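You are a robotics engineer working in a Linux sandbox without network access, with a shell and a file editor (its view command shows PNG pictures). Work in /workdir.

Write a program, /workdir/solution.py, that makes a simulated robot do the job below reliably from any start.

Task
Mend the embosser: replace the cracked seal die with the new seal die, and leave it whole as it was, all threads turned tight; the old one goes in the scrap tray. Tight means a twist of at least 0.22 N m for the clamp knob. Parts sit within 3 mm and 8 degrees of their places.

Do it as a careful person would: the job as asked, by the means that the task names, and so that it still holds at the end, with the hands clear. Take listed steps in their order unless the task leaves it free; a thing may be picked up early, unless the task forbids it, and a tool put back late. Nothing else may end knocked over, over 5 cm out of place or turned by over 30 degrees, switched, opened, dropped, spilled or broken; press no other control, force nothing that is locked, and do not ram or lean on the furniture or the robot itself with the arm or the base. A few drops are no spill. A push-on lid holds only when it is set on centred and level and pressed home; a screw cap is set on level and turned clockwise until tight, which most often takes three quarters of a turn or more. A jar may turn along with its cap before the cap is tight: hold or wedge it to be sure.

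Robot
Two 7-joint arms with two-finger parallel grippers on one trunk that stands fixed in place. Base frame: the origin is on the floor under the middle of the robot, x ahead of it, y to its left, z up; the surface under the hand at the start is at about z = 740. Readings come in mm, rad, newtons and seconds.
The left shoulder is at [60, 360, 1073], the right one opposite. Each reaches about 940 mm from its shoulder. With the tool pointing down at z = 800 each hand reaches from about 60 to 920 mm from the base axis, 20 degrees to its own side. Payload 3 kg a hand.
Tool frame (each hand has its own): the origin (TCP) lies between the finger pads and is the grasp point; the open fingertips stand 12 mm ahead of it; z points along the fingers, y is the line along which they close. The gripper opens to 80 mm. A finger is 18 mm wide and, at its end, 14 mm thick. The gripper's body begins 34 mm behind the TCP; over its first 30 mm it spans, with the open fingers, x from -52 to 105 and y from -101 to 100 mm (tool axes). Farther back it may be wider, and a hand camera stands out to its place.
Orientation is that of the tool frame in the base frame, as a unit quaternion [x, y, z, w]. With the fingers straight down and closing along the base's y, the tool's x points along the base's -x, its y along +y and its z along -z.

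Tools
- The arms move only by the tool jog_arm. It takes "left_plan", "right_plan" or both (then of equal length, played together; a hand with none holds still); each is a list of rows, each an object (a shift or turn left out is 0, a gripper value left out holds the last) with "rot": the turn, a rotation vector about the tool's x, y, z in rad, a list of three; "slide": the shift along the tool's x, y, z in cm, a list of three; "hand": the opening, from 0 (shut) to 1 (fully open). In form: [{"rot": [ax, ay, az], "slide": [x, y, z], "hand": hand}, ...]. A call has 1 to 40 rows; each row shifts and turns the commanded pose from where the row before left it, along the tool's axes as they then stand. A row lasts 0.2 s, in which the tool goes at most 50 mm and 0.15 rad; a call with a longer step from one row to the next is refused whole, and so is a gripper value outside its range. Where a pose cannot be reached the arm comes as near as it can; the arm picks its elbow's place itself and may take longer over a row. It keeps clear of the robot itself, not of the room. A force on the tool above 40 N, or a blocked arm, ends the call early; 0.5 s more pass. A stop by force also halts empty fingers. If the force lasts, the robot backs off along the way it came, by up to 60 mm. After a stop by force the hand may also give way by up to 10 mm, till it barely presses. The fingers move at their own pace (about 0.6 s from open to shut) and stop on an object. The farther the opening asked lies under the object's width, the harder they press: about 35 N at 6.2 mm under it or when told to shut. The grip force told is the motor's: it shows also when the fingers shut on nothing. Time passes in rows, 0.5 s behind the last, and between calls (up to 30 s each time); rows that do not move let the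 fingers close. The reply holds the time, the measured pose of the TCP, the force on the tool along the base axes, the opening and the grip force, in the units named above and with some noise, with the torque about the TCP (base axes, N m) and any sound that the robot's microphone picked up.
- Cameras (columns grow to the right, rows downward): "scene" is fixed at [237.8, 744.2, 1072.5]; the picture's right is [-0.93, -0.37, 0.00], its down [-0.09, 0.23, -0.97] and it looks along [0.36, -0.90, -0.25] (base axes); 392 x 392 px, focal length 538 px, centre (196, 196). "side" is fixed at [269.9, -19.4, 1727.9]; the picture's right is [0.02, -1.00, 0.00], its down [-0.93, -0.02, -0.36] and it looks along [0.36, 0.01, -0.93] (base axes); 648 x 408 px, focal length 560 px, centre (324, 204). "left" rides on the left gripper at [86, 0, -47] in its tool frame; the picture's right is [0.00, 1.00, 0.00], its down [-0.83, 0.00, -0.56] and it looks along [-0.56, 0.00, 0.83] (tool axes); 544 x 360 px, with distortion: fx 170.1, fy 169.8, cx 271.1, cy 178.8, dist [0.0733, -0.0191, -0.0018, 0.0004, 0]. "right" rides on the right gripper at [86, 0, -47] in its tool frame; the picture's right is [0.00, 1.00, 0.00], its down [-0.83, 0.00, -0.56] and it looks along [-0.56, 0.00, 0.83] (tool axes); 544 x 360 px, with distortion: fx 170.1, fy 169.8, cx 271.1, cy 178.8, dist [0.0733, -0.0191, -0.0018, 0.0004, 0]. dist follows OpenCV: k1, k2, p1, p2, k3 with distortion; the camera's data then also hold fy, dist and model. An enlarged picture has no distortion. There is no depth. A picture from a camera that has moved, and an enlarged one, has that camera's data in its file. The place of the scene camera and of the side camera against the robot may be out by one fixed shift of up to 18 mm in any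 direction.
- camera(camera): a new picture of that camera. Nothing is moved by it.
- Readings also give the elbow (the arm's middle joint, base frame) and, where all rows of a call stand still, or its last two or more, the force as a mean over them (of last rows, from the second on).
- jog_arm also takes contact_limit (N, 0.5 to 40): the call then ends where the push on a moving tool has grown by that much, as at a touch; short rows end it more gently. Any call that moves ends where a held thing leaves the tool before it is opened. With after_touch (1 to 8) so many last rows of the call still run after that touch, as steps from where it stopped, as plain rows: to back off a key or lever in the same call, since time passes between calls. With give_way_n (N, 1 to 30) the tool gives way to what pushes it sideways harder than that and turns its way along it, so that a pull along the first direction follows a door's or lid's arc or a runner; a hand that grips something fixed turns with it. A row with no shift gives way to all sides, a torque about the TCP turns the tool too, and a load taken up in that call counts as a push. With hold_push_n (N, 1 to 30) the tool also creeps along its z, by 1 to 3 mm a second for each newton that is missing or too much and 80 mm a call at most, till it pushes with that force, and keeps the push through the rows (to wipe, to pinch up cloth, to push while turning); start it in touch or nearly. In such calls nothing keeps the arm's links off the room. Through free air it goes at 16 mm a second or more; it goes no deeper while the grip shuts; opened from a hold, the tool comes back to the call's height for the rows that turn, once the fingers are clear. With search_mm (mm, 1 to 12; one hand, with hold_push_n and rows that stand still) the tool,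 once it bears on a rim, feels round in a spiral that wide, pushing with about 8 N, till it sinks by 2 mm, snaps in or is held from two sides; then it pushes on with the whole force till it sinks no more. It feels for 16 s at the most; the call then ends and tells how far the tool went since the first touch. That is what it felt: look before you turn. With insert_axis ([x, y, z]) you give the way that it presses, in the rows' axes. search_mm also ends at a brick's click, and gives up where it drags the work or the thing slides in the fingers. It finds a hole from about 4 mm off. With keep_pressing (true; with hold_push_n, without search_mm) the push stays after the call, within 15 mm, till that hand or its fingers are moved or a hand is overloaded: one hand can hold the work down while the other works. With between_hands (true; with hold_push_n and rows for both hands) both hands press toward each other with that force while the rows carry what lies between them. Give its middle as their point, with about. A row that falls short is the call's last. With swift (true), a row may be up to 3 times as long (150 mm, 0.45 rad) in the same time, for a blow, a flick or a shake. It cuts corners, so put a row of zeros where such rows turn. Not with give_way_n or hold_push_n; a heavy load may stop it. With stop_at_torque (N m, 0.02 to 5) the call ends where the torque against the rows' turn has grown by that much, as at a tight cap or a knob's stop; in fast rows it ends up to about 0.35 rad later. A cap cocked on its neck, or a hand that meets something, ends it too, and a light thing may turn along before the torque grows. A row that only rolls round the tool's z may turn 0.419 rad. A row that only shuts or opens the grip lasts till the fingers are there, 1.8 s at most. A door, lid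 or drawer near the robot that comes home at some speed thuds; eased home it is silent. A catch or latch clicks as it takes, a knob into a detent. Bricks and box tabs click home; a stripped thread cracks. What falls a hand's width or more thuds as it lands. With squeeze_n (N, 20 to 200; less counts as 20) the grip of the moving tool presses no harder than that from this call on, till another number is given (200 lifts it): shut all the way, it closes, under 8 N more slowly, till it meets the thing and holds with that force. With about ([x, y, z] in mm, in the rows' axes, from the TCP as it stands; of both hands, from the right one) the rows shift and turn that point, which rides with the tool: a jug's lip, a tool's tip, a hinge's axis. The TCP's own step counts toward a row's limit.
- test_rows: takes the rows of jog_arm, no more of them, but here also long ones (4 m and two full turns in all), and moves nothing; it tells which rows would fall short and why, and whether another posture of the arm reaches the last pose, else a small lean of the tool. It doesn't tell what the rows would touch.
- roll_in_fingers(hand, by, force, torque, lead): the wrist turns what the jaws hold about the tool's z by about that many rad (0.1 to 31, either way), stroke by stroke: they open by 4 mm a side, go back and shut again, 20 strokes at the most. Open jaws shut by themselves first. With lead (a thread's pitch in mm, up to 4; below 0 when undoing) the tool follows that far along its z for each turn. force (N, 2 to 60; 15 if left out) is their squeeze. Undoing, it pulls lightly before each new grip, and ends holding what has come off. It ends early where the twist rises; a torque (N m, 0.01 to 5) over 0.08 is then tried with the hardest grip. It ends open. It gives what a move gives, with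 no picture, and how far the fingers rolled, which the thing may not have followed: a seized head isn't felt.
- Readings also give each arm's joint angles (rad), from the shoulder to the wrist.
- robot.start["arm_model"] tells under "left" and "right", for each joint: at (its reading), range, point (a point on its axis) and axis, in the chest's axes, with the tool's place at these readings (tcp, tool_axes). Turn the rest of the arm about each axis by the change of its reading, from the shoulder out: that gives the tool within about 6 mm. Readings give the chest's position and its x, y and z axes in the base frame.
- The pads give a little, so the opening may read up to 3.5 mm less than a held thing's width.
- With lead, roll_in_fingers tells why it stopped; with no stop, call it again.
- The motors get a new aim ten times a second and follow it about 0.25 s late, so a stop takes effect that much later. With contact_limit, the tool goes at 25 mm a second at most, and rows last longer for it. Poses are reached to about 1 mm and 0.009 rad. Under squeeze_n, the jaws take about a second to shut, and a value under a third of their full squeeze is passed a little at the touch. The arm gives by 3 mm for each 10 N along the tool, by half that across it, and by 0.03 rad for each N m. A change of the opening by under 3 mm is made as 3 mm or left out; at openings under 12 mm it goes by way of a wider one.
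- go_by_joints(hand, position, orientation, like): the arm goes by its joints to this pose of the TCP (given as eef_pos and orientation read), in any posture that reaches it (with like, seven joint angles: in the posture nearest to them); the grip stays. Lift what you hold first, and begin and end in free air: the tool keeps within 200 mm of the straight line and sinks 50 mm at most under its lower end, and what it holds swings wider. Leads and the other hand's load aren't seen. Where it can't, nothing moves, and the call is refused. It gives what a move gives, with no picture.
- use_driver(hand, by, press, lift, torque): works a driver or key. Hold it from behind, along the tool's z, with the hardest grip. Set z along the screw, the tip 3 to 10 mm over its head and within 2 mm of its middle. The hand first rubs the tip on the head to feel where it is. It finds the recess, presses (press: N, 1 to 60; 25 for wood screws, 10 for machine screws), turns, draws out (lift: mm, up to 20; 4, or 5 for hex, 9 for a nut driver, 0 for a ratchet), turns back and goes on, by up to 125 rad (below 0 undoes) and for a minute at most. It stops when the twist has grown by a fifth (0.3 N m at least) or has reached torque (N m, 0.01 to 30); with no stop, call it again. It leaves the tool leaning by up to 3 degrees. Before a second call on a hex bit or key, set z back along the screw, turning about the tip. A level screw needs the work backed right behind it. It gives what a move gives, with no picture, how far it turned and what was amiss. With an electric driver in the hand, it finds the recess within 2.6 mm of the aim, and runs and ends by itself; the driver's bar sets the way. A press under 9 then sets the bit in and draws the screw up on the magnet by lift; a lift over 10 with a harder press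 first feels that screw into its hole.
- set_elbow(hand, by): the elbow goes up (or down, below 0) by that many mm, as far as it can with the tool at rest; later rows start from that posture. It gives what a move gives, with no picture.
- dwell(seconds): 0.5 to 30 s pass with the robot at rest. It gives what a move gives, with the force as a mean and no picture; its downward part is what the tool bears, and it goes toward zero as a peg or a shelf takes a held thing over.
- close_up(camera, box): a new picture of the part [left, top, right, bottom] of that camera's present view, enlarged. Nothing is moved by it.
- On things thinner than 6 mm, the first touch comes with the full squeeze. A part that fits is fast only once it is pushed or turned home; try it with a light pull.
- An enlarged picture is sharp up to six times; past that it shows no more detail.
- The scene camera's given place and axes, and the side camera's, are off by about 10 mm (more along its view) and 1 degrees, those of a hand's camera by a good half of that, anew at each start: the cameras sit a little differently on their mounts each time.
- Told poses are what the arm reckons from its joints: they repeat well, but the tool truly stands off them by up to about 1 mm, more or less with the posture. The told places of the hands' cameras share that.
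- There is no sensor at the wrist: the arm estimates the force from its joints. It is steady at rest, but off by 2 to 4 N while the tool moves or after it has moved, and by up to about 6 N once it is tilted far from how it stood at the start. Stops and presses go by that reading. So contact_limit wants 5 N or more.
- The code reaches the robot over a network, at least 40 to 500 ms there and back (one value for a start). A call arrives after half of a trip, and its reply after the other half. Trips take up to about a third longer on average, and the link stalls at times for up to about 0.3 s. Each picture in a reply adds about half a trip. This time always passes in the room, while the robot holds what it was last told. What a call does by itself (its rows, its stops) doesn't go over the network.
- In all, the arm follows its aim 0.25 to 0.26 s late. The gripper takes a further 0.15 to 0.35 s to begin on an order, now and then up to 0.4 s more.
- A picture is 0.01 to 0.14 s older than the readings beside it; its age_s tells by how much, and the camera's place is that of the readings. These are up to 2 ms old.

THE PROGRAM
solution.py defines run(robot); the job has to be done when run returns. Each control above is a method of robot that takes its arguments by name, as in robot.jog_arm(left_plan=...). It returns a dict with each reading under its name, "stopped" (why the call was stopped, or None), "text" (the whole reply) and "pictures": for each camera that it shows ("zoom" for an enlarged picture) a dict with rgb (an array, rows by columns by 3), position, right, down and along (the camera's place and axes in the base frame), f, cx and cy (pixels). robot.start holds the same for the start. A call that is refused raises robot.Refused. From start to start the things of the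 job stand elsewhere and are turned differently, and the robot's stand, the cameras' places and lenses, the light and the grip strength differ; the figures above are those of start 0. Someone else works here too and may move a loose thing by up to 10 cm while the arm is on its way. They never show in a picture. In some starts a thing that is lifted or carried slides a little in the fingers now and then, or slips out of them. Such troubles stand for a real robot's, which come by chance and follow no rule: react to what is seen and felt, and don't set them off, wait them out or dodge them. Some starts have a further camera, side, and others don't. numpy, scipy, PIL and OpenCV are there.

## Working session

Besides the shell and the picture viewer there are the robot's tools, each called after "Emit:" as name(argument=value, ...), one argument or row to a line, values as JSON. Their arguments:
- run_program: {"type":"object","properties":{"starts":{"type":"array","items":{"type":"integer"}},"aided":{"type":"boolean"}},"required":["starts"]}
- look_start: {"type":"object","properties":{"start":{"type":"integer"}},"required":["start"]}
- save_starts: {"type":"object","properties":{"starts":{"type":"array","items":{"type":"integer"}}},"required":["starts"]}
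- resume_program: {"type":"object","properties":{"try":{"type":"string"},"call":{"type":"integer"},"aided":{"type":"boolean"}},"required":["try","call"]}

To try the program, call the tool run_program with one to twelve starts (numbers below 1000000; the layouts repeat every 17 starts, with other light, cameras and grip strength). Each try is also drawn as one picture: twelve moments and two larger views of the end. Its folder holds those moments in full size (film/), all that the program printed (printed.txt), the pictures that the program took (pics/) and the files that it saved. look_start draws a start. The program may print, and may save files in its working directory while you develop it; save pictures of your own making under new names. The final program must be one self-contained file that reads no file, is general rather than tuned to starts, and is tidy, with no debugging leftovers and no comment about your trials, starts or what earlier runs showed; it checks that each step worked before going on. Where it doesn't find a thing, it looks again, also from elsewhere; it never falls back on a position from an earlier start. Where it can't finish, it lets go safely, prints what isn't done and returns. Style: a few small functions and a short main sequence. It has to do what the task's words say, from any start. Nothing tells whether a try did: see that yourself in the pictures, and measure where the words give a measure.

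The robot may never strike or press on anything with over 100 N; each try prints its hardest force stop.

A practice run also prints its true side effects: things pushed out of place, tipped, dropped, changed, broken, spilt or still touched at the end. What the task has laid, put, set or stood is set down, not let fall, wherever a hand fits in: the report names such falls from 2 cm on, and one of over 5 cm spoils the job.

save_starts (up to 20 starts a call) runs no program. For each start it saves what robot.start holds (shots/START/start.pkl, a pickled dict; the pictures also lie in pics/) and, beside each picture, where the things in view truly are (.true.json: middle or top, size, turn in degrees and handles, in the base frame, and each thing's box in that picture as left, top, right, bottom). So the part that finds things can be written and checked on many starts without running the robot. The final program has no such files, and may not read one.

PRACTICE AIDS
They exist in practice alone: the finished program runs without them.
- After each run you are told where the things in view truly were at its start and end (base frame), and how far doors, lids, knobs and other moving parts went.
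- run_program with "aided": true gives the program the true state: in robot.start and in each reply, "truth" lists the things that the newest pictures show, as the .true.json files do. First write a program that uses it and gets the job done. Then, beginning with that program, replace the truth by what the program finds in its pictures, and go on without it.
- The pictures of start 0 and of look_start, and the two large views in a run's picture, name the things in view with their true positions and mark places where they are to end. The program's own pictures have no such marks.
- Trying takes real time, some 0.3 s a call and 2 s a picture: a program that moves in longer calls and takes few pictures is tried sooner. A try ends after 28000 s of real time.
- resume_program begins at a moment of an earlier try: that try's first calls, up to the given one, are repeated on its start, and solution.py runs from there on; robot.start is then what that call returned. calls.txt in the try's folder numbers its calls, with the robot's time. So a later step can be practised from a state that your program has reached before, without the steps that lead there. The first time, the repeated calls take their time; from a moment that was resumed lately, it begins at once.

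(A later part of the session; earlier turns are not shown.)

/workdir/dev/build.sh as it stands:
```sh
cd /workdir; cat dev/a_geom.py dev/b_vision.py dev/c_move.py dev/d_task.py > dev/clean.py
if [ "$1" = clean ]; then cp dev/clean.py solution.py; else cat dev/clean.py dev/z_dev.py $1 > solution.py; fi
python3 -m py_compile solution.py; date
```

```bash
cd /workdir && cat dev/d_task.py
```

```text
# ---------------------------------------------------------------- finding

FLAT = [6, 6, 0.01, 1e-4, 1e-4, 0.3]
NEARBY = [2, 2, 2, 0.02, 0.02, 0.1]
ANY_WAY = [8, 8, 8, 0.2, 0.2, 0.3]


def spot(cell, view, name, near=(620, 0), within=480):
    """Recognise a thing in a wide view and note its rough pose: its likely poses, none if it is not there."""
    fallen, others = name in cell.fallen, [] if name == "base" else cell.solids(without=name)
    attitudes = [attitude for _, attitude in (RESTS[name] if fallen else [UPRIGHT])]
    yaws = turns(5 if name == "knob" and not fallen else 12 if "die" in name else 24)
    rests = [frame(yaw=yaw) @ standing(name, attitude, TABLE_Z + z)
             for attitude, yaw, z in product(attitudes, yaws, (0, 22, 42, 64, 92) if fallen else (0,))]

    def allowed(pose):
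        return (300 < pose[0, 3] < 960 and norm(pose[:2, 3] - near) < within
                and (not fallen or hovering(apply(pose, RIMS[name]), others) < 12))

    tray = placed(SHAPES["tray"], cell.loose["tray"]) if "tray" in cell.known(without=name) else []
    found = recognise(view, cell.assembly() if name == "base" else SHAPES[name], rests, allowed, others + tray)
    if not found or found[0][0] < 0.7:
        return []
    pose = found[0][1]
    if name == "base":
        cell.base = pose
    else:
        cell.loose[name] = pose
    cell.bare |= (abs(MAP - middle(cell.points(name))) < np.ptp(cell.points(name), axis=0) / 2 + 25)[..., :2].all(2)
    here = [guess for _, guess in found if norm(apply(guess, middle(RIMS[name])) - middle(cell.points(name))) < 40]
    return [guess for attitude in attitudes for guess in [g for g in here if g[2, :3] @ attitude[2, :3] > 0.99][:7]]


def survey(cell, names):
    """Look with both hands' cameras from where they stand, and search for what they do not show."""
    missing = set(names)
    for cell.hand in SIDE:
        view = cell.look()
        missing -= {name for name in names if name in missing and spot(cell, view, name)}
    for name in sorted(missing):
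        search(cell, name)


def search(cell, name):
    """Look over the table from above, from one place after another, till the thing is seen."""
    hands = [cell.hand] if cell.held else sorted(SIDE, key=lambda hand: hand != cell.hand)
    for hand, (x, y, yaw) in product(hands, [(600, 100, 0), (540, 220, 0.3), (640, 250, -1.2), (600, -80, 0.6)]):
        use(cell, hand)
        cell.rise(280)
        cell.move(frame(x, y * SIDE[hand], TABLE_Z + 290, yaw * SIDE[hand], 0.15) @ DOWN)
        if spot(cell, cell.look(), name):
            return
    raise Failure(f"the {name} could not be found")


def use(cell, hand):
    """Make this the working hand, with its elbow up and the other hand out of its way."""
    cell.hand = "left" if hand == "right" else "right"
    if abs(cell.tool()[1, 3]) < 450:
        cell.stand_back()
    cell.hand, cell.base = hand, cell.bases.get(hand, cell.base)
    if abs(cell.readings[hand + "_joint angles"][2]) > 0.9:
        cell.call("set_elbow", hand=hand, by=300)


def visit(cell, target, yaw, aside=60):
    """Go to a clear pose, turned about like this, that holds the camera over the target or that far short of it."""
    points, boxes, options = cell.obstacles(), gripper(80), []
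    for turn, height, back, way in product(turns(12), (100, 140, 180), (30, 60, 90, 120), (0, 50, 100, 150)):
        cost = abs(wrap(turn)) * 1.5 + height / 60 + abs(back - aside) / 25 + way / 20 + cell.whim()
        home = shoulder(cell.hand)[:2] - target[:2]
        pose = frame(*(target[:2] + way * home / norm(home)), target[2] + height, yaw + turn) @ frame(86 - back) @ DOWN
        options.append((cost + strain(cell.hand, pose), pose))
    for cost, pose in sorted(options, key=lambda option: option[0]):
        if cost < np.inf and gap(pose, boxes, points) > (60 if cell.held or cell.fallen else 25):
            return cell.travel(pose)
    raise Mishap("there is no place to look from")


def calibrate(cell):
    """See the embosser from several sides, to learn both its pose and how this hand's camera sits."""
    views, side = [], -SIDE[cell.hand]
    for yaw, aside in ((-1.0 * side, 30), (0, 90), (1.4 * side, 60), (2.9 * side, 120)):
        visit(cell, cell.base[:3, 3] + [0, 0, 60], yaw, aside)
        if not views:
            wide = cell.look()
            if not cell.bases:
                spot(cell, wide, "base", cell.base[:2, 3], 80)
        views.append(cell.look(apply(cell.base, corners_of(cell.assembly()))))
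    _, rough = best_fit(views, cell.assembly(), [cell.base @ frame(yaw=yaw) for yaw in (-0.1, 0, 0.1)],
                        [15, 15, 0.01, 1e-4, 1e-4, 0.3], (16, 12, 10, 7))
    seen, base = fit(views, cell.assembly(), rough, FLAT, (10, 7, 4, 2, 1.5, 1.5), cell.mounts[cell.hand])
    if seen < 0.5:
        cell.mounts[cell.hand][:] = 0
        raise Mishap("the embosser's outline does not fit the pictures")
    cell.base = cell.bases[cell.hand] = base
    for name in ("new die", "tray"):
        if name in cell.loose and name not in cell.fallen:
            spot(cell, wide, name, cell.loose[name][:2, 3], 50)


def measure(cell, name, yaws=(0,)):
    """Fit a loose thing in an enlarged view from where the hand stands; False if it is not where it was."""
    pose = cell.loose[name]
    load = placed(SHAPES[cell.held.name], cell.tool() @ cell.held.inside) if cell.held else []
    seen, found = best_fit([cell.look(cell.points(name), load)], SHAPES[name], [pose @ frame(yaw=yaw) for yaw in yaws], FLAT)
    if seen > 0.45:
        cell.loose[name] = found
    return seen > 0.45


def examine(cell, name, guesses):
    """Find out from three sides how a fallen thing lies; False if none of the guesses fits."""
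    points, others, views = cell.points(name), cell.solids(without=name), []
    for yaw in (-1.9, 0.2, 2.3) if twist(cell.hand, cell.tool()) < 0 else (2.3, 0.2, -1.9):
        visit(cell, middle(points), heading(cell.tool()) - twist(cell.hand, cell.tool()) + yaw - 0.2, 120)
        views.append(cell.look(points, others))
    fits = [fit(views, SHAPES[name], guess, ANY_WAY, (12, 9, 7, 5, 4, 3, 2, 1.5, 1.2)) for guess in guesses]
    seen, pose = max(fits, key=lambda f: f[0] - 0.03 * min(abs(hovering(apply(f[1], RIMS[name]), others)), 8))
    if name == "new die":
        pose = max((pose, pose @ frame(z=DIE_HEIGHT, roll=np.pi)), key=lambda die: engraving(views, die))
    if seen > 0.5:
        cell.loose[name] = pose
        cell.fallen.discard(name)
    return seen > 0.5


def locate(cell, name):
    """Measure a loose thing from right above it, following it if it has been moved."""
    for attempt in range(4):
        before = cell.points(name)
        if name in RESTS and (attempt > 1 or lean(cell.loose[name]) > 0.1 or before[:, 2].min() > TABLE_Z + 8):
            cell.fallen.add(name)
        visit(cell, np.r_[middle(before)[:2], before[:, 2].max()], heading(cell.tool()))
        guesses = spot(cell, cell.look(), name, middle(before)[:2], 400 if name in cell.fallen else 200)
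        if not guesses:
            hand = cell.hand
            with suppress(Failure if attempt < 2 else ()):
                search(cell, name)
            use(cell, hand)
        elif norm(middle(cell.points(name)) - middle(before)) < 40:
            if examine(cell, name, guesses) if name in cell.fallen else measure(
                    cell, name, turns(8) if "die" in name else (-0.15, 0, 0.15)):
                return
    raise Mishap(f"the {name} could not be measured")


def inspect_load(cell):
    """Measure how the held thing now sits in the fingers."""
    name, pose = cell.held.name, cell.tool() @ cell.held.inside
    guesses = [raised(pose, z) @ frame(yaw=yaw)
               for z, yaw in product((0, -3.5, 3.5), (0, -0.15, 0.15) if "die" in name else (0,))]
    seen, found = best_fit([cell.look(apply(pose, RIMS[name]))], SHAPES[name], guesses, [2, 2, 2, 0.015, 0.015, 0.1])
    if seen > 0.5:
        cell.held = cell.held._replace(inside=inv(cell.tool()) @ found)


def seated(cell, name):
    """Look whether a part of the embosser sits in its place."""
    pose = cell.pose(name)
    guesses = [pose @ frame(z=z, yaw=yaw) for z, yaw in product((0, 5), (0, -0.26, 0.26) if name == "knob" else (0,))]
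    seen, found = best_fit([cell.look(cell.points(name), cell.solids(without=name))], SHAPES[name], guesses, NEARBY)
    distance, angle = apart(pose, found)
    return seen > 0.45 and (distance < 5 if name == "knob" else distance < 3 and angle < 0.14)


def in_tray(cell, name):
    """Look whether the thing lies in the tray."""
    for thing in (name, "tray"):
        if thing in cell.fallen or not measure(cell, thing):
            locate(cell, thing)
    inside = apply(inv(cell.loose["tray"]), cell.points(name))
    return (abs(inside[:, :2]) < RIMS["tray"][:, :2].max(0)).all() and inside[:, 2].min() < 9


# ---------------------------------------------------------------- planning

@cache
def grasps(name):
    """(cost, grip, tool pose in the thing's frame) for all slants at which the open gripper clears the thing."""
    found = []
    for rank, grip in enumerate(GRIPS[name]):
        for yaw, tilt in product(grip.yaws, turns(48)):
            grasp = frame(*grip.centre, roll=grip.roll) @ frame(yaw=yaw, tilt=tilt) @ frame(z=grip.back) @ DOWN
            if gap(grasp, gripper(grip.width + 10), RIMS[name]) > 0.5:
                found.append((2 * rank + (1.5 * abs(wrap(2 * yaw)) if "die" in name else 0), grip, grasp))
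    return found


def effort(hand, pose, grip, points, floor):
    """The cost of having the fingers at this pose, over this floor: the arm's strain and the want of room."""
    boxes = gripper(grip.width + 10)
    if pose[2, 2] > -0.55 or bottom(pose, boxes) < floor + 1 or strain(hand, pose) == np.inf:
        return np.inf
    room = gap(pose, boxes, points[points[:, 2] > bottom(pose, boxes) + 2])
    return strain(hand, pose) + (max(0, 25 - room) / 4 if room > 3 else np.inf)


def plan(cell, name, goals, hands, fitting):
    """The cheapest (hand, grip, tool pose on the thing, goal) that takes the thing to one of the goals, or None."""
    points = cell.obstacles(without=name)
    if cell.held:
        picks = [(0, cell.hand, cell.held.grip, inv(cell.held.inside))]
    else:
        pose, floor = cell.pose(name), cell.points(name)[:, 2].min()
        picks = [(cost + effort(hand, pose @ grasp, grip, points, floor) + 0.5 * (hand != cell.hand) + cell.whim(),
                  hand, grip, grasp) for hand, (cost, grip, grasp) in product(hands, grasps(name))]
    if fitting:
        picks = [pick for pick in picks if pick[2] is GRIPS[name][0] and lean(pick[3]) > np.pi - 0.08]
    goals = [(cost, goal, apply(goal, RIMS[name])[:, 2].min()) for cost, goal in sorted(goals, key=lambda goal: goal[0])]
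    least, best = np.inf, None
    for pick_cost, hand, grip, grasp in sorted(picks, key=lambda pick: pick[0]):
        for goal_cost, goal, floor in goals:
            if pick_cost + goal_cost >= least:
                break
            cost = pick_cost + goal_cost + effort(hand, goal @ grasp, grip, points, floor)
            if cost < least:
                least, best = cost, (hand, grip, grasp, goal)
    return best


def resting_places(cell, name):
    """Roomy places on the table, with costs that favour those within both hands' easy reach, and standing upright."""
    points, places = cell.obstacles(without=name)[::2, :2], []
    now = cell.tool() @ cell.held.inside if cell.held else cell.pose(name)
    roomy = 75 if lean(now) < 0.5 else 180
    for place in MAP[::3, ::3][cell.bare[::3, ::3]]:
        reach = np.array([norm((place - shoulder(hand))[:2]) for hand in SIDE])
        room = norm(points - place[:2], axis=1).min() - RIMS[name][:, 0].max()
        if room > 35 and place[0] > 420 and reach.min() > 440 and reach.max() < 900:
            places.append((norm((place - now[:3, 3])[:2]) / 200 + max(0, roomy - room) / 10 + cell.whim()
                           + np.maximum(0, abs(reach - 630) - 110).sum() / 30, frame(*place[:2], 0, heading(cell.base))))
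    liked = 2 * cell.whim()
    rests = [(30 * rank + 20 * abs(tilt) + abs(wrap(yaw - liked)), standing(name, frame(yaw=yaw, tilt=tilt) @ attitude))
             for (rank, attitude), tilt, yaw in product(RESTS[name], (0, -0.26, 0.26), turns(8))]
    return [(cost + extra, place @ rest) for (cost, place), (extra, rest)
            in product(sorted(places, key=lambda place: place[0])[:40], rests)]


def targets(cell, name, where):
    if where == "table":
        return resting_places(cell, name)
    if where == "tray":
        return [(np.hypot(x, y) / 12, cell.loose["tray"] @ frame(x, y, 4, yaw))
                for x, y, yaw in product((-14, 0, 14), (-24, -12, 0, 12, 24), turns(12))]
    if name == "knob":
        return [(0, cell.base @ HOME[name] @ frame(z=THREAD_LENGTH, yaw=yaw)) for yaw in turns(16)]
    return [(0, cell.base @ HOME[name])]


def route(cell, name, where, hands):
    """Plan to take the thing there in one go or, failing that, to a better place or attitude on the table."""
    for place in (where, "table"):
        best = plan(cell, name, targets(cell, name, place), hands, place == "embosser" or name in cell.fitted)
        if best:
            return place, *best
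    raise Mishap(f"the {name} cannot be reached")


# ---------------------------------------------------------------- handling

def work_with(cell, hand):
    use(cell, hand)
    if hand not in cell.bases:
        calibrate(cell)


def seize(cell, name, grip, grasp):
    """Look at the thing once more from just above, go down round it and shut the fingers."""
    cell.grip(grip.width + 11)
    cell.travel(cell.pose(name) @ grasp @ frame(z=-60 if name == "head" else -35))
    if name in cell.loose and not measure(cell, name):
        raise Mishap(f"the {name} has been moved")
    pose = cell.pose(name)
    cell.move(pose @ grasp @ frame(z=-22), 15)
    if cell.feel(pose @ grasp, 7) > 3:
        raise Mishap(f"the fingers met something over the {name}")
    if name == "knob" and apart(pose, cell.base @ HOME[name])[0] < 12:
        unscrew(cell)
        pose = cell.tool() @ inv(grasp)
    cell.grip(0)
    if abs(cell.opening() - grip.width) > 4:
        raise Mishap(f"the fingers did not close on the {name}")
    cell.held = Hold(name, grip, inv(cell.tool()) @ pose)
    cell.fitted.discard(name)
    cell.loose.pop(name, None)


def roll_up(cell):
    """Stand the head up from its side by leading its dome over its lower edge; False where there is no room."""
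    lying, points = cell.loose["head"], cell.obstacles(without="head")
    edge = frame(y=-19 * np.sign(lying[2, 1]))
    poses = [lying @ edge @ frame(roll=-np.sign(lying[2, 1]) * angle) @ inv(edge) for angle in np.linspace(0, lean(lying), 9)]
    options = []
    for hand, yaw in product(SIDE, DOME_GRIP.yaws):
        yaw += np.arctan2(lying[1, 0], lying[0, 0])
        tools = [frame(*apply(pose, np.array(DOME_GRIP.centre)), yaw) @ frame(z=DOME_GRIP.back) @ DOWN for pose in poses]
        options.append((max(effort(hand, tool, DOME_GRIP, points, TABLE_Z) for tool in tools) + (hand != cell.hand), hand, tools))
    cost, hand, tools = min(options, key=lambda option: option[0])
    if cost == np.inf or gap(poses[-1], np.array([[RIMS["head"].min(0), RIMS["head"].max(0)]]), points) < 15:
        return False
    work_with(cell, hand)
    seize(cell, "head", DOME_GRIP, inv(lying) @ tools[0])
    shift = cell.tool() - tools[0]
    for tool, pose in zip(tools[1:], poses[1:]):
        cell.held = cell.held._replace(inside=inv(tool) @ pose)
        cell.move(raised(frame(*shift[:2, 3]) @ tool, 1.5), 4)
    let_go(cell, cell.tool() @ cell.held.inside)
    cell.move(raised(cell.tool(), 60), 15)
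    cell.lose("head", cell.pose("head"))
    return True


def pick(cell, name, where):
    located = name in cell.fallen or lean(cell.pose(name)) > 0.1
    if located:
        locate(cell, name)
    if name == "head" and abs(cell.pose(name)[2, 1]) > 0.95 and roll_up(cell):
        locate(cell, name)
    work_with(cell, route(cell, name, where, SIDE)[1])
    if where == "tray":
        locate(cell, "tray")
    if name in cell.loose and not located:
        locate(cell, name)
    seize(cell, name, *route(cell, name, where, [cell.hand])[2:4])
    pose = cell.tool() @ cell.held.inside
    on_post = name == "head" and norm((pose - cell.base)[:2, 3]) < 10
    cell.move(raised(cell.tool(), cell.base[2, 3] + 115 - pose[2, 3] if on_post else 20), 6)


def let_go(cell, pose):
    """Open the fingers from the held thing, which stays at this pose."""
    held, cell.held = cell.held, None
    cell.loose[held.name] = pose
    cell.grip(held.grip.width + 11)


def unscrew(cell):
    for force in (30, 30, 30, 30, 45, 60, 60):
        reply = cell.call("roll_in_fingers", hand=cell.hand, by=-31, lead=-THREAD_PITCH, force=force)
        if "come off" in (reply["stopped"] or ""):
            return
    raise Mishap("the knob did not come off")


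def tighten(cell, knob):
    """Centre the open fingers on the knob and turn it down till the wrist feels the torque."""
    grip, drawn_in = GRIPS["knob"][0], 0.0
    cell.move(frame(*apply(knob, np.array(grip.centre)) + [0, 0, grip.back], heading(cell.tool())) @ DOWN, 3)
    for _ in range(4):
        reply = cell.call("roll_in_fingers", hand=cell.hand, by=31, lead=THREAD_PITCH, force=15, torque=TIGHT_TORQUE)
        drawn_in += reply["fingers rolled"] / (2 * np.pi) * THREAD_PITCH
        if "rose to the torque" in (reply["stopped"] or ""):
            if drawn_in < THREAD_LENGTH - 1.5:
                raise Mishap("the knob jammed before it was down")
            return
    raise Mishap("the knob did not get tight")


def sink(cell, name, goal):
    """Lower the held part into its fit, feeling for the opening where it lands on a rim."""
    for _ in range(4):
        if cell.feel(raised(cell.tool(), goal[2, 3] - 3 - cell.tool()[2, 3]), 5) < 5.5:
            return
        cell.jog([{}] * 5, hold_push_n={"head": 2, "knob": 5}.get(name, 8), search_mm=3)
    raise Mishap(f"the {name} did not go into its place")


def put(cell, name, where):
    """Set the held thing down and look at it; True if it is now where it was meant to go."""
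    place, _, _, grasp, goal = route(cell, name, where, [cell.hand])
    rim = {"head": 64, "knob": 7}.get(name, 6) if place == "embosser" else 24 if place == "tray" else 0
    cell.travel(raised(goal @ grasp, rim + 20))
    if place == "tray":
        before = cell.loose["tray"]
        if not measure(cell, "tray") or apart(before, cell.loose["tray"])[0] > 6:
            locate(cell, "tray")
            raise Mishap("the tray has been moved")
    inspect_load(cell)
    tool = goal @ inv(cell.held.inside)
    cell.move(raised(tool, rim + 6), 8)
    if place == "embosser":
        sink(cell, name, tool)
    elif cell.feel(raised(tool, -0.5), 6) > 6:
        cell.bare &= norm(MAP[..., :2] - goal[:2, 3], axis=2) > 25
        raise Mishap(f"the {name} met something on the way down")
    let_go(cell, frame(*(cell.tool() @ cell.held.inside - goal)[:2, 3]) @ goal)
    if place == "embosser":
        pose = cell.loose.pop(name)
        cell.fitted.add(name)
        if name == "knob":
            tighten(cell, pose)
    cell.move(raised(cell.tool(), 60), 15)
    if lean(goal) > 0.1 or lean(cell.tool()) < np.pi - 0.5:
        cell.lose(name, cell.pose(name))
        return False
    if not {"embosser": seated, "tray": in_tray, "table": measure}[place](cell, name):
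        cell.lose(name, cell.pose(name))
        raise Mishap(f"the {name} is not where it was put")
    return place == where


def bring(cell, name, where):
    """Take a part to the table, the tray or its place in the embosser, by way of the table where need be."""
    troubled = False
    for cell.setbacks in range(TRIES):
        try:
            if troubled and not cell.held:
                cell.grip(max(cell.opening(), GRIPS[name][0].width + 11))
                cell.rise(160)
                if where == "tray" and cell.setbacks > 3 and name in cell.loose and in_tray(cell, name):
                    return
            regrip = cell.held and cell.setbacks % 2 == 0
            if not cell.held:
                pick(cell, name, where)
            troubled = False
            if put(cell, name, "table" if regrip else where) and (where == "table" or not regrip):
                return
        except Mishap as mishap:
            print("Trying again:", mishap)
            troubled = True
    raise Failure(f"the {name} could not be brought to the {where}")


def withdraw(cell):
    """Set down what is still held and take the hand clear."""
    with suppress(Mishap, Failure):
        if cell.held:
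            put(cell, cell.held.name, "table")
    with suppress(Mishap):
        if cell.held:
            cell.feel(raised(cell.tool(), TABLE_Z + 13 - cell.tool()[2, 3]), 6)
            let_go(cell, cell.tool() @ cell.held.inside)
        cell.stand_back()


STEPS = [("knob", "table"), ("head", "table"), ("old die", "tray"),
         ("new die", "embosser"), ("head", "embosser"), ("knob", "embosser")]


def run(robot):
    cell, steps = Cell(robot), list(STEPS)
    try:
        survey(cell, ["base", "tray", "new die"])
        while steps:
            bring(cell, *steps[0])
            steps.pop(0)
        print("The embosser is mended.")
    except (Mishap, Failure) as trouble:
        print(f"Stopped: {trouble}. Not done:", ", ".join(f"{name} to the {where}" for name, where in steps))
    withdraw(cell)
```

```bash
cd /workdir && cat dev/z_dev.py dev/lg.sh dev/ev.sh dev/ld.py dev/sub.py dev/t_plan.py dev/t_plan2.py
```

```text
# ================= development wrapper (not part of the final program)
import pickle as _pk, traceback as _tb, time as _tm, json as _js
_TN={'base':'embosser head','head':'embosser head','knob':'clamp knob','old die':'cracked seal die','new die':'seal die','tray':'scrap tray'}
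class _Proxy:
    def __init__(s,r):
        s._r=r; s.start=r.start; s.Refused=r.Refused; s.n=0; s.truth={}; s.shots=[]; s.last=dict(r.start); s.note(r.start); s.f=open('log.txt','w'); s.base0=None
    def note(s,r):
        for t in r.get('truth',[]) or []:
            if 'centre' in t: s.truth[t['name']]=dict(t,n=s.n)
    def log(s,*a): print(*a,file=s.f,flush=True)
    def __getattr__(s,name):
        def f(**kw):
            s.n+=1; r=getattr(s._r,name)(**kw); s.note(r); s.last.update(r)
            h=kw.get('hand') or kw.get('camera') or ('left' if 'left_plan' in kw else 'right')
            if name in('camera','close_up'):
                p=dict(list(r['pictures'].values())[0]); p['rgb']=cv2.imencode('.png',p['rgb'],[cv2.IMWRITE_PNG_COMPRESSION,3])[1]
                st=[x.name for x in _tb.extract_stack()]
                p.update(n=s.n,hand=h,truth=dict(s.truth),tool=_C.tool(),opening=_C.opening(),mount=_C.mounts[h].copy(),stack=st[-7:-1],held=_C.held and (_C.held.name,_C.held.inside,_C.held.grip.width),fitted=set(_C.fitted),fallen=set(_C.fallen),loose=dict(_C.loose),base=_C.base); s.shots.append(p)
                s.log(s.n,name,h,'<',st[-4],st[-5])
            else:
                o={k:v for k,v in kw.items() if not k.endswith('_plan') and k!='hand'}
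                pl=kw.get(h+'_plan'); ex=[l[:140] for l in r['text'].split('\n') if not l.startswith(('left_','right_','chest','time_s','stops so')) and 'joints allow' not in l and l!=r['stopped'] and not l.startswith('stopped')]
                R=Rotation.from_quat(r[h+'_orientation']).as_matrix()
                s.log(s.n,name[:4],'t%.0f'%r['time_s'],h[0],len(pl) if pl else '',o or '',r[h+'_eef_pos'],'yaw %.0f'%np.degrees(np.arctan2(-R[0,1],R[1,1])),'F',r[h+'_contact_force'],'Mz',r[h+'_moment'][2],'op',r[h+'_opening'],r[h+'_grip_force'],'q',*['%.1f'%r[h+'_joint angles'][i] for i in (0,1,2,6)],(r['stopped'] or '').split(';')[0][-75:],ex or '')
            return r
        return f
def _true(name):
    t=_P.truth.get(_TN[name])
    if name=='base': t=_P.base0
    if t is None: return None
    a=np.radians(t['yaw']+90); p=frame(*t['centre'],a)
    return p@frame(-2.5 if 'die' in name else 0,0,{'base':-66,'head':-26,'knob':-12,'tray':-14}.get(name,-8),np.pi/8 if name=='knob' else 0)
def _err(name,pose):
    t=_true(name)
    e=Rotation.from_matrix(pose[:3,:3]).as_euler('ZYX',degrees=True)
    s='%s at %s ypr %s'%(name,np.round(pose[:3,3],1),np.round(e,1))
    if t is None: return s
    per={'knob':8,'tray':2}.get(name,1); T=_P.truth[_TN[name]] if name!='base' else {}
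    if (T.get('tilt') or 0)>8 or lean(pose)>0.15:
        return s+' MID %s lean %.0f TRUE %s yaw %s tilt %s (n%s)'%(np.round(middle(apply(pose,RIMS[name])),1),np.degrees(lean(pose)),T.get('centre'),T.get('yaw'),T.get('tilt'),T.get('n'))
    return s+' ERR %s %.1f'%(np.round(pose[:3,3]-t[:3,3],1),np.degrees(wrap(per*(heading(pose)-heading(t)))/per))
def _wrap(fn,after):
    f=globals()[fn]
    def g(*a,**k):
        t=_tm.process_time(); r=f(*a,**k); after(r,_tm.process_time()-t,*a,**k); return r
    globals()[fn]=g
_seen=[]
_last=[None]
_wrap('fit',lambda r,t,*a,**k:_seen.append(round(float(r[0]),2)))
_wrap('best_fit',lambda r,t,*a,**k:_last.__setitem__(0,r[1]))
_wrap('recognise',lambda r,t,*a,**k:_seen.append(round(float(r[0][0]),2) if r else 0))
def _pop():
    s=list(_seen); _seen.clear(); return s if len(s)<10 else sorted(s)[::-1][:8]+['of %d'%len(s)]
_wrap('spot',lambda r,t,c,v,n,*a,**k:_P.log('   spot',n,len(r),_pop(),_err(n,c.pose(n)) if r else '','%.1fs'%t))
_wrap('measure',lambda r,t,c,n,*a,**k:_P.log('   measure',bool(r),_pop(),_err(n,c.pose(n)),'%.1fs'%t))
_wrap('examine',lambda r,t,c,n,*a,**k:_P.log('   examine',bool(r),_pop(),_err(n,c.pose(n)),'%.1fs'%t))
_wrap('engraving',lambda r,t,*a,**k:_P.log('   engraving %.3f'%r))
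_wrap('in_tray',lambda r,t,*a,**k:_P.log('   in_tray',r))
_wrap('calibrate',lambda r,t,c:_P.log('   calibrate',c.hand,_pop(),_err('base',c.base),np.round(c.mounts[c.hand][:3],1),np.round(np.degrees(c.mounts[c.hand][3:]),2),'%.1fs'%t))
_wrap('route',lambda r,t,c,n,w,h:_P.log('   route',n,w,'->',r[0],r[1],'grip w%.0f'%r[2].width,'grasp yaw %.0f lean %.0f'%(np.degrees(heading(r[3])),180-np.degrees(lean(r[3]))),'goal',np.round(r[4][:3,3]),'yaw %.0f lean %.0f'%(np.degrees(heading(r[4])),np.degrees(lean(r[4]))),'%.1fs'%t))
_il=inspect_load
def inspect_load(c):
    e=c.tool()@c.held.inside; _il(c); _P.log('   load',_pop(),'EXPECT',_err(c.held.name,e),'\n        FIT',_err(c.held.name,_last[0]))
_wrap('seated',lambda r,t,c,n:_P.log('   seated',r,_pop(),_err(n,_last[0]),'off',np.round(apart(c.pose(n),_last[0]),2)))
_Cell=Cell
def Cell(robot):
    global _C
    _C=_Cell(robot); return _C
_run=run; _print=print
def print(*a,**k):
    _print(*a,**k)
    if 'file' not in k: _P.log('>>>',*a)
def run(robot):
    global _P
    _P=_Proxy(robot); _P.base0=_P.truth.get('embosser head')
    try: globals().get('_test',_run)(_P)
    except Exception: _P.log(_tb.format_exc()); _print(_tb.format_exc()[-600:])
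    finally: _pk.dump(dict(shots=_P.shots,bare=_C.bare,base0=_P.base0),open('shots.pkl','wb'))
# usage: lg.sh run start from to  (call numbers)
f=$(ls -d /workdir/runs/$(printf %03d $1)_start$2)/log.txt
awk -v a=${3:-0} -v b=${4:-9999} '/^[0-9]+ /{n=$1} n>=a&&n<=b' $f | grep -v '^  File\|^    [a-z~]\|^     *[~^]' | sed -e "s/'contact_limit'/cl/; s/ jog_//; s/ (right hand)//; s/ (left hand)//; s/n row .*: the force on the tool changed by as much as was asked/TOUCH/; s/hand out of reach, approached as far as the arm can/OOR/; s/, / /g; s/  */ /g" | cut -c1-${5:-220}
# events only: ev.sh run start from to width
bash /workdir/dev/lg.sh $1 $2 ${3:-0} ${4:-9999} 400 | awk '/^[0-9]+ /{n=$1} !/^[0-9]+ (t[0-9]|close_up|camera)/ || /TOUCH|OOR|force|left the|sank/ {print n": "$0}' | sed 's/ypr //; s/ F \[[^]]*\] Mz [-0-9.]*//; s/ q [-0-9. ]*/ /' | cut -c1-${5:-210}
import pickle,sys,time,glob
sys.path.insert(0,'/workdir/dev')
from clean import *
from mont import mont
TN={'base':'embosser head','head':'embosser head','knob':'clamp knob','old die':'cracked seal die','new die':'seal die','tray':'scrap tray'}
def load(run):
    run,_,st=str(run).partition('_')
    f=glob.glob(f'/workdir/runs/{int(run):03d}_start{st or "*"}/shots.pkl')[0]
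    d=pickle.load(open(f,'rb'))
    for s in d['shots']: s['rgb']=cv2.imdecode(s['rgb'],1); s['base0']=d['base0']; s['run']=run+'_'+st
    return {s['n']:s for s in d['shots']},d
def true(s,name):
    t=s['truth'].get(TN[name])
    if name=='base': t=s['base0']
    if t is None: return None
    p=frame(*t['centre'],np.radians(t['yaw']+90))
    return p@frame(-2.5 if 'die' in name else 0,0,{'base':-66,'head':-26,'knob':-12,'tray':-14}.get(name,-8),np.pi/8 if name=='knob' else 0)
def undist(s):
    rgb=s['rgb']; f=s['f']
    if 'dist' in s:
        lens = np.array([[f, 0, s["cx"]], [0, s["fy"], s["cy"]], [0, 0, 1]]); plain = np.array([[f, 0, s["cx"]], [0, f, s["cy"]], [0, 0, 1]])
        rgb=cv2.remap(rgb,*cv2.initUndistortRectifyMap(lens,np.array(s["dist"],float),None,plain,rgb.shape[1::-1],cv2.CV_32FC1),cv2.INTER_LINEAR)
    return rgb.copy()
def overlay(s,v,shape,reach=None,k=1):
    im=cv2.resize(undist(s),None,fx=k,fy=k,interpolation=cv2.INTER_CUBIC)
    pts,nm,_=outline(v,shape)
    for p in v.pixels(pts): cv2.circle(im,tuple(np.int32(np.round(((p+.5)*k-.5)*16))),16,(0,255,255),-1,shift=4)
    if reach:
        _,_,px,seen=edges(v,shape,reach)
        for p in px[seen]: cv2.circle(im,tuple(np.int32(np.round(((p+.5)*k-.5)*16))),16,(255,0,255),-1,shift=4)
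    cv2.putText(im,f"{s['run']}:{s['n']}",(3,14),0,0.5,(255,255,0),1)
    return im
def assembly(fitted): return SHAPES["base"] + [solid for name in sorted(fitted) for solid in placed(SHAPES[name], HOME[name])]
if __name__=='__main__':
    S,_=load(sys.argv[1]); ims=[]
    for n in sys.argv[2:]:
        i=S[int(n)]['rgb'].copy(); cv2.putText(i,n,(3,14),0,0.5,(255,255,0),1); ims.append(i)
    mont(ims,'/tmp/m.png',3)
def sub(path,pairs):
    s=open('/workdir/dev/'+path).read()
    for a,b in pairs:
        assert s.count(a)==1,(path,a,s.count(a))
        s=s.replace(a,b)
    open('/workdir/dev/'+path,'w').write(s)
# offline planner test with a kinematic stand-in for the robot
import pickle,sys,time,json,glob
sys.path.insert(0,'/workdir/dev')
import clean as C
from clean import *
TN={'base':'embosser head','new die':'seal die','tray':'scrap tray'}
def setup(st):
    class R: start=pickle.load(open(f'/workdir/shots/{st}/start.pkl','rb'))
    T={}
    for f in glob.glob(f'/workdir/shots/{st}/pics/*.true.json'):
        j=json.load(open(f)); j=j['things'] if isinstance(j,dict) else j
        for t in j:
            if 'centre' in t: T[t['name']]=t
    c=Cell(R())
    c.call=lambda control,**a:{'pictures':R.start['pictures']}
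    survey(c,['base','tray','new die'])
    P={n:frame(*T[t]['centre'][:2],740,np.radians(T[t]['yaw']+90)) for n,t in TN.items()}
    c.base=P.pop('base'); c.loose=P
    return c
def do(c,name,where,out,n=8):
    for k in range(n):
        t0=time.time(); c.setbacks=k
        place,hand,grip,grasp,goal=route(c,name,where,SIDE); c.hand=hand
        pts=c.obstacles(without=name); a=c.pose(name)@grasp; b=goal@grasp
        sl=lambda p:180-np.degrees(lean(p))
        out.append('%s>%s %s(%d,%d)[%.0f/%.0f]%s%s'%(name[0],place[:2],hand[0].upper(),*goal[:2,3],effort(hand,a,grip,pts,700),effort(hand,b,grip,pts,700),
            ' slant %.0f/%.0f g%d lean %.0f'%(sl(a),sl(b),[g is grip for g in GRIPS[name]].index(True),np.degrees(lean(goal))) if max(sl(a),sl(b))>3 or grip is not GRIPS[name][0] else '', ' %.0fs'%(time.time()-t0) if time.time()-t0>2 else ''))
        c.fitted.discard(name); c.loose.pop(name,None)
        if place=='embosser': c.fitted.add(name)
        else:
            if place=='table':   # it settles into the nearest rest
                for _,att in RESTS[name]:
                    up=goal[:3,:3]@att[2,:3]
                    if up[2]>0.9:
                        ax=np.cross(up,[0,0,1]); r=rigid([0,0,0],Rotation.from_rotvec(ax/max(norm(ax),1e-9)*np.arccos(min(1,up[2]))))
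                        m=middle(apply(goal,RIMS[name])); g=goal.copy(); g[:3,3]=0
                        goal=frame(*m[:2])@standing(name,r@g); break
            c.loose[name]=goal
        if place==where and (where!='table' or lean(goal)<0.1): return True
if __name__=='__main__':
  for st in map(int,sys.argv[1:] or range(17)):
    c=setup(st); out=[]; t0=time.time()
    try:
        for name,where in STEPS: do(c,name,where,out)
    except Mishap as m: out.append('!!'+str(m))
    print(st,np.round(c.base[:2,3]),' '.join(out),'%.0fs'%(time.time()-t0))
import sys; sys.path.insert(0,'/workdir/dev')
from t_plan import *
rng=np.random.default_rng(int(sys.argv[1]))
for name in sys.argv[2].split(','):
  for r,(rank,att) in enumerate(RESTS[name]):
    if r==0: continue
    for trial in range(int(sys.argv[3])):
        st=int(rng.integers(17)); c=setup(st); c.fitted={'old die'} if name!='new die' else set()
        if name=='knob': c.fitted={'old die','head'}
        if name=='old die': c.fitted=set()
        while True:
            xy=c.base[:2,3]+rng.uniform(-200,200,2)*[0.8,1]-[60,0]; yaw=rng.uniform(-3.14,3.14)
            p=frame(*xy,0,yaw)@standing(name,att); c.loose[name]=p
            o=c.obstacles(without=name); P=c.points(name)
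            if norm(o[:,None,:2]-P[None,::5,:2],axis=2).min()>25 and xy[0]>430: break
        c.bare|=(norm(MAP[...,:2]-xy,axis=2)<170)&(MAP[...,0]<850)
        out=[]; t0=time.time()
        try: ok=do(c,name,{'old die':'tray'}.get(name,'embosser'),out)
        except Mishap as m: out.append('!!'+str(m)); ok=False
        print('OK ' if ok else 'BAD',name,r,st,np.round(xy),'%.0f'%np.degrees(yaw),len(out),' | '.join(out),flush=True)
```

```bash
cd /workdir && bash dev/build.sh dev/y_drop.py && nproc && (timeout 500 python3 dev/t_plan.py 2>&1 | cut -c1-260)
```

```text
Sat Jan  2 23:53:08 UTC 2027
2
0 [630. -50.] k>ta R(500,80)[2/0] h>ta R(591,-340)[2/0] o>tr L(625,230)[2/2] n>em L(590,-50)[0/2] h>em R(630,-50)[0/2] k>em R(670,-50)[0/0] 1s
1 [680. -50.] k>ta R(560,80)[2/0] h>ta R(561,-220)[2/0] o>tr L(675,230)[2/2] n>ta R(467,-10)[8/1] slant 8/8 g0 lean 0 n>em R(640,-50)[1/1] h>em R(680,-50)[0/2] k>em R(720,-50)[0/0] 1s
2 [730.   0.] k>ta R(560,50)[5/0] h>ta R(531,-100)[3/0] o>tr L(725,280)[2/2] n>em L(690,0)[0/2] h>em L(730,0)[0/3] k>em L(770,0)[0/3] 1s
3 [680.   0.] k>ta R(560,-130)[2/0] h>ta R(501,199)[2/0] o>tr L(675,280)[2/2] n>em R(640,0)[0/1] h>em R(680,0)[0/2] k>em R(720,0)[0/0] 1s
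4 [ 630. -150.] k>ta R(500,-10)[2/0] h>ta R(441,109)[2/0] o>tr R(625,130)[2/2] n>em R(590,-150)[1/2] h>em R(630,-150)[0/2] k>em R(670,-150)[0/0] 1s
5 [680. -50.] k>ta R(560,80)[2/0] h>ta R(471,-40)[2/0] o>tr L(675,230)[2/2] n>em L(640,-50)[1/2] h>em L(680,-50)[0/2] k>em R(720,-50)[0/0] 1s
6 [730. -50.] k>ta R(560,-100)[3/0] h>ta R(531,49)[2/0] o>tr L(725,230)[2/2] n>em R(690,-50)[0/2] h>em R(730,-50)[0/2] k>em R(770,-50)[0/1] 1s
7 [730. -50.] k>ta R(560,-100)[3/0] h>ta R(531,49)[2/0] o>tr L(725,230)[2/2] n>em R(690,-50)[0/2] h>em R(730,-50)[0/2] k>em R(770,-50)[0/1] 1s
8 [580. -50.] k>ta R(650,80)[2/0] h>ta R(561,-310)[2/0] o>tr L(575,230)[2/2] n>em R(540,-50)[1/2] h>em R(580,-50)[0/2] k>em R(620,-50)[0/0] 1s
9 [ 730. -100.] k>ta R(590,20)[2/0] h>ta R(501,-100)[2/0] o>tr L(725,180)[4/2] n>em R(690,-100)[1/2] h>em R(730,-100)[0/2] k>em R(770,-100)[0/0] 1s
10 [ 730. -150.] k>ta R(620,-10)[2/0] h>ta R(471,-40)[2/0] o>ta R(557,110)[2/0] o>tr L(725,130)[0/2] n>em R(690,-150)[3/1] h>em R(730,-150)[0/2] k>em R(770,-150)[0/0] 1s
11 [ 730. -100.] k>ta R(590,20)[2/0] h>ta R(501,-100)[2/0] o>tr L(725,180)[4/2] n>em L(690,-100)[1/4] h>em R(730,-100)[0/2] k>em R(770,-100)[0/0] 1s
12 [ 580. -150.] k>ta R(680,-10)[2/0] h>ta R(531,-340)[2/0] o>tr R(575,130)[2/2] n>em R(540,-150)[0/2] h>em R(580,-150)[0/2] k>em R(620,-150)[0/0] 1s
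13 [680. -50.] k>ta R(560,80)[2/0] h>ta R(471,-40)[2/0] o>tr L(675,230)[2/2] n>em R(640,-50)[0/2] h>em R(680,-50)[0/2] k>em R(720,-50)[0/0] 1s
14 [630.   0.] k>ta R(530,140)[2/0] h>ta R(651,-190)[2/0] o>tr L(625,280)[2/2] n>em L(590,0)[0/2] h>em R(630,0)[0/2] k>em R(670,0)[0/0] 1s
15 [630. -50.] k>ta R(500,80)[2/0] h>ta R(531,-220)[2/0] o>tr L(625,230)[2/2] n>em R(590,-50)[0/2] h>em R(630,-50)[0/2] k>em R(670,-50)[0/0] 1s
16 [630.  50.] k>ta R(440,-10)[2/0] h>ta R(561,-220)[2/0] o>tr L(625,330)[2/2] n>em L(590,50)[0/2] h>em R(630,50)[0/2] k>em R(670,50)[0/0] 1s
```

Emit:
run_program(
  starts=[0,3,5],
  aided=true,
)

```text
start 0: the program ran to its end; ended at 1144 s after 445 calls; force stops 0; side effects: none; picture: runs/025_start0/film.png
truly, at the start (base frame, mm): seal die middle [587.0, -179.0, 748.0], turned 122.0 degrees; embosser head middle [630.0, -50.0, 806.0], turned -90.0 degrees; clamp knob middle [670.0, -50.0, 842.0], turned -90.0 degrees; cracked seal die middle [592.0, -50.0, 768.0], turned -90.0 degrees; scrap tray top [625.0, 230.0, 744.0], turned -90.0 degrees; scrap tray middle [625.0, 230.0, 754.0], turned -90.0 degrees; embosser plunger middle [590.0, -50.0, 815.0], slid to -0.0 (shut 0.0, open 4.0); leaflet middle [938.0, -167.0, 873.0], turned -89.0 degrees
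truly, at the end (base frame, mm): seal die middle [593.0, -50.0, 768.0], turned -94.0 degrees; embosser head middle [630.0, -50.0, 806.0], turned -90.0 degrees; clamp knob middle [670.0, -50.0, 842.0], turned -55.0 degrees; cracked seal die middle [627.0, 231.0, 752.0], turned 119.0 degrees; scrap tray top [625.0, 230.0, 744.0], turned -90.0 degrees; scrap tray middle [625.0, 230.0, 754.0], turned -90.0 degrees
truly, parts that move: embosser plunger slides from 0 (shut) to 4 (open) mm: -0 at the start, -0 to -0 on the way, -0 at the end
Trying again: test drop of the knob
Trying again: test drop of the head
Trying again: test drop of the old die
solution.py:1097: UserWarning: Gimbal lock detected. Setting third angle to zero since it is not possible to uniquely determine all angles.
  t=_tm.process_time(); r=f(*a,**k); after(r,_tm.process_time()-t,*a,**k); return r
Trying again: test drop of the new die
The embosser is mended.

start 3: the program ran to its end; ended at 1244 s after 522 calls; force stops 0; side effects: none; picture: runs/025_start3/film.png
truly, at the start (base frame, mm): seal die middle [613.0, 100.0, 748.0], turned -98.0 degrees; embosser head middle [680.0, 0.0, 806.0], turned -90.0 degrees; clamp knob middle [720.0, 0.0, 842.0], turned -90.0 degrees; cracked seal die middle [642.0, 0.0, 768.0], turned -90.0 degrees; scrap tray top [675.0, 280.0, 744.0], turned -90.0 degrees; embosser plunger middle [640.0, 0.0, 815.0], slid to -0.0 (shut 0.0, open 4.0); scrap tray middle [675.0, 280.0, 754.0], turned -90.0 degrees
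truly, at the end (base frame, mm): seal die middle [643.0, 0.0, 768.0], turned -93.0 degrees; embosser head middle [680.0, 0.0, 806.0], turned -90.0 degrees; clamp knob middle [720.0, 0.0, 842.0], turned -101.0 degrees; cracked seal die middle [676.0, 273.0, 752.0], turned 1.0 degrees; scrap tray top [675.0, 279.0, 744.0], turned -90.0 degrees; scrap tray middle [675.0, 279.0, 754.0], turned -90.0 degrees
truly, parts that move: embosser plunger slides from 0 (shut) to 4 (open) mm: -0 at the start, -0 to -0 on the way, -0 at the end
Trying again: test drop of the knob
Trying again: test drop of the head
Trying again: test drop of the old die
Trying again: the old die cannot be reached
solution.py:1097: UserWarning: Gimbal lock detected. Setting third angle to zero since it is not possible to uniquely determine all angles.
  t=_tm.process_time(); r=f(*a,**k); after(r,_tm.process_time()-t,*a,**k); return r
Trying again: the old die cannot be reached
Trying again: the old die cannot be reached
Trying again: the fingers did not close on the old die
Trying again: the old die slipped out of the fingers
Trying again: the old die slipped out of the fingers
Trying again: the arm stopped short of its goal
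Trying again: the arm stopped short of its goal
Trying again: the old die slipped out of the fingers
Trying again: test drop of the new die
The embosser is mended.

start 5: the program ran to its end; ended at 1189 s after 491 calls; force stops 0; side effects: none; picture: runs/025_start5/film.png
truly, at the start (base frame, mm): seal die middle [669.0, 90.0, 748.0], turned -71.0 degrees; embosser head middle [680.0, -50.0, 806.0], turned -90.0 degrees; clamp knob middle [720.0, -50.0, 842.0], turned -90.0 degrees; cracked seal die middle [642.0, -50.0, 768.0], turned -90.0 degrees; scrap tray top [675.0, 230.0, 744.0], turned -90.0 degrees; embosser plunger middle [640.0, -50.0, 815.0], slid to -0.0 (shut 0.0, open 4.0); scrap tray middle [675.0, 230.0, 754.0], turned -90.0 degrees
truly, at the end (base frame, mm): seal die middle [643.0, -50.0, 768.0], turned -88.0 degrees; embosser head middle [680.0, -50.0, 806.0], turned -90.0 degrees; clamp knob middle [720.0, -50.0, 842.0], turned -78.0 degrees; cracked seal die middle [674.0, 228.0, 752.0], turned -29.0 degrees; scrap tray top [675.0, 230.0, 744.0], turned -90.0 degrees; scrap tray middle [675.0, 230.0, 754.0], turned -90.0 degrees
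truly, parts that move: embosser plunger slides from 0 (shut) to 4 (open) mm: -0 at the start, -0 to 0.9 on the way, -0 at the end
Trying again: test drop of the knob
Trying again: test drop of the head
Trying again: the head slipped out of the fingers
Trying again: test drop of the old die
Trying again: test drop of the new die
solution.py:1097: UserWarning: Gimbal lock detected. Setting third angle to zero since it is not possible to uniquely determine all angles.
  t=_tm.process_time(); r=f(*a,**k); after(r,_tm.process_time()-t,*a,**k); return r
Trying again: the head slipped out of the fingers
Trying again: the head slipped out of the fingers
The embosser is mended.
```

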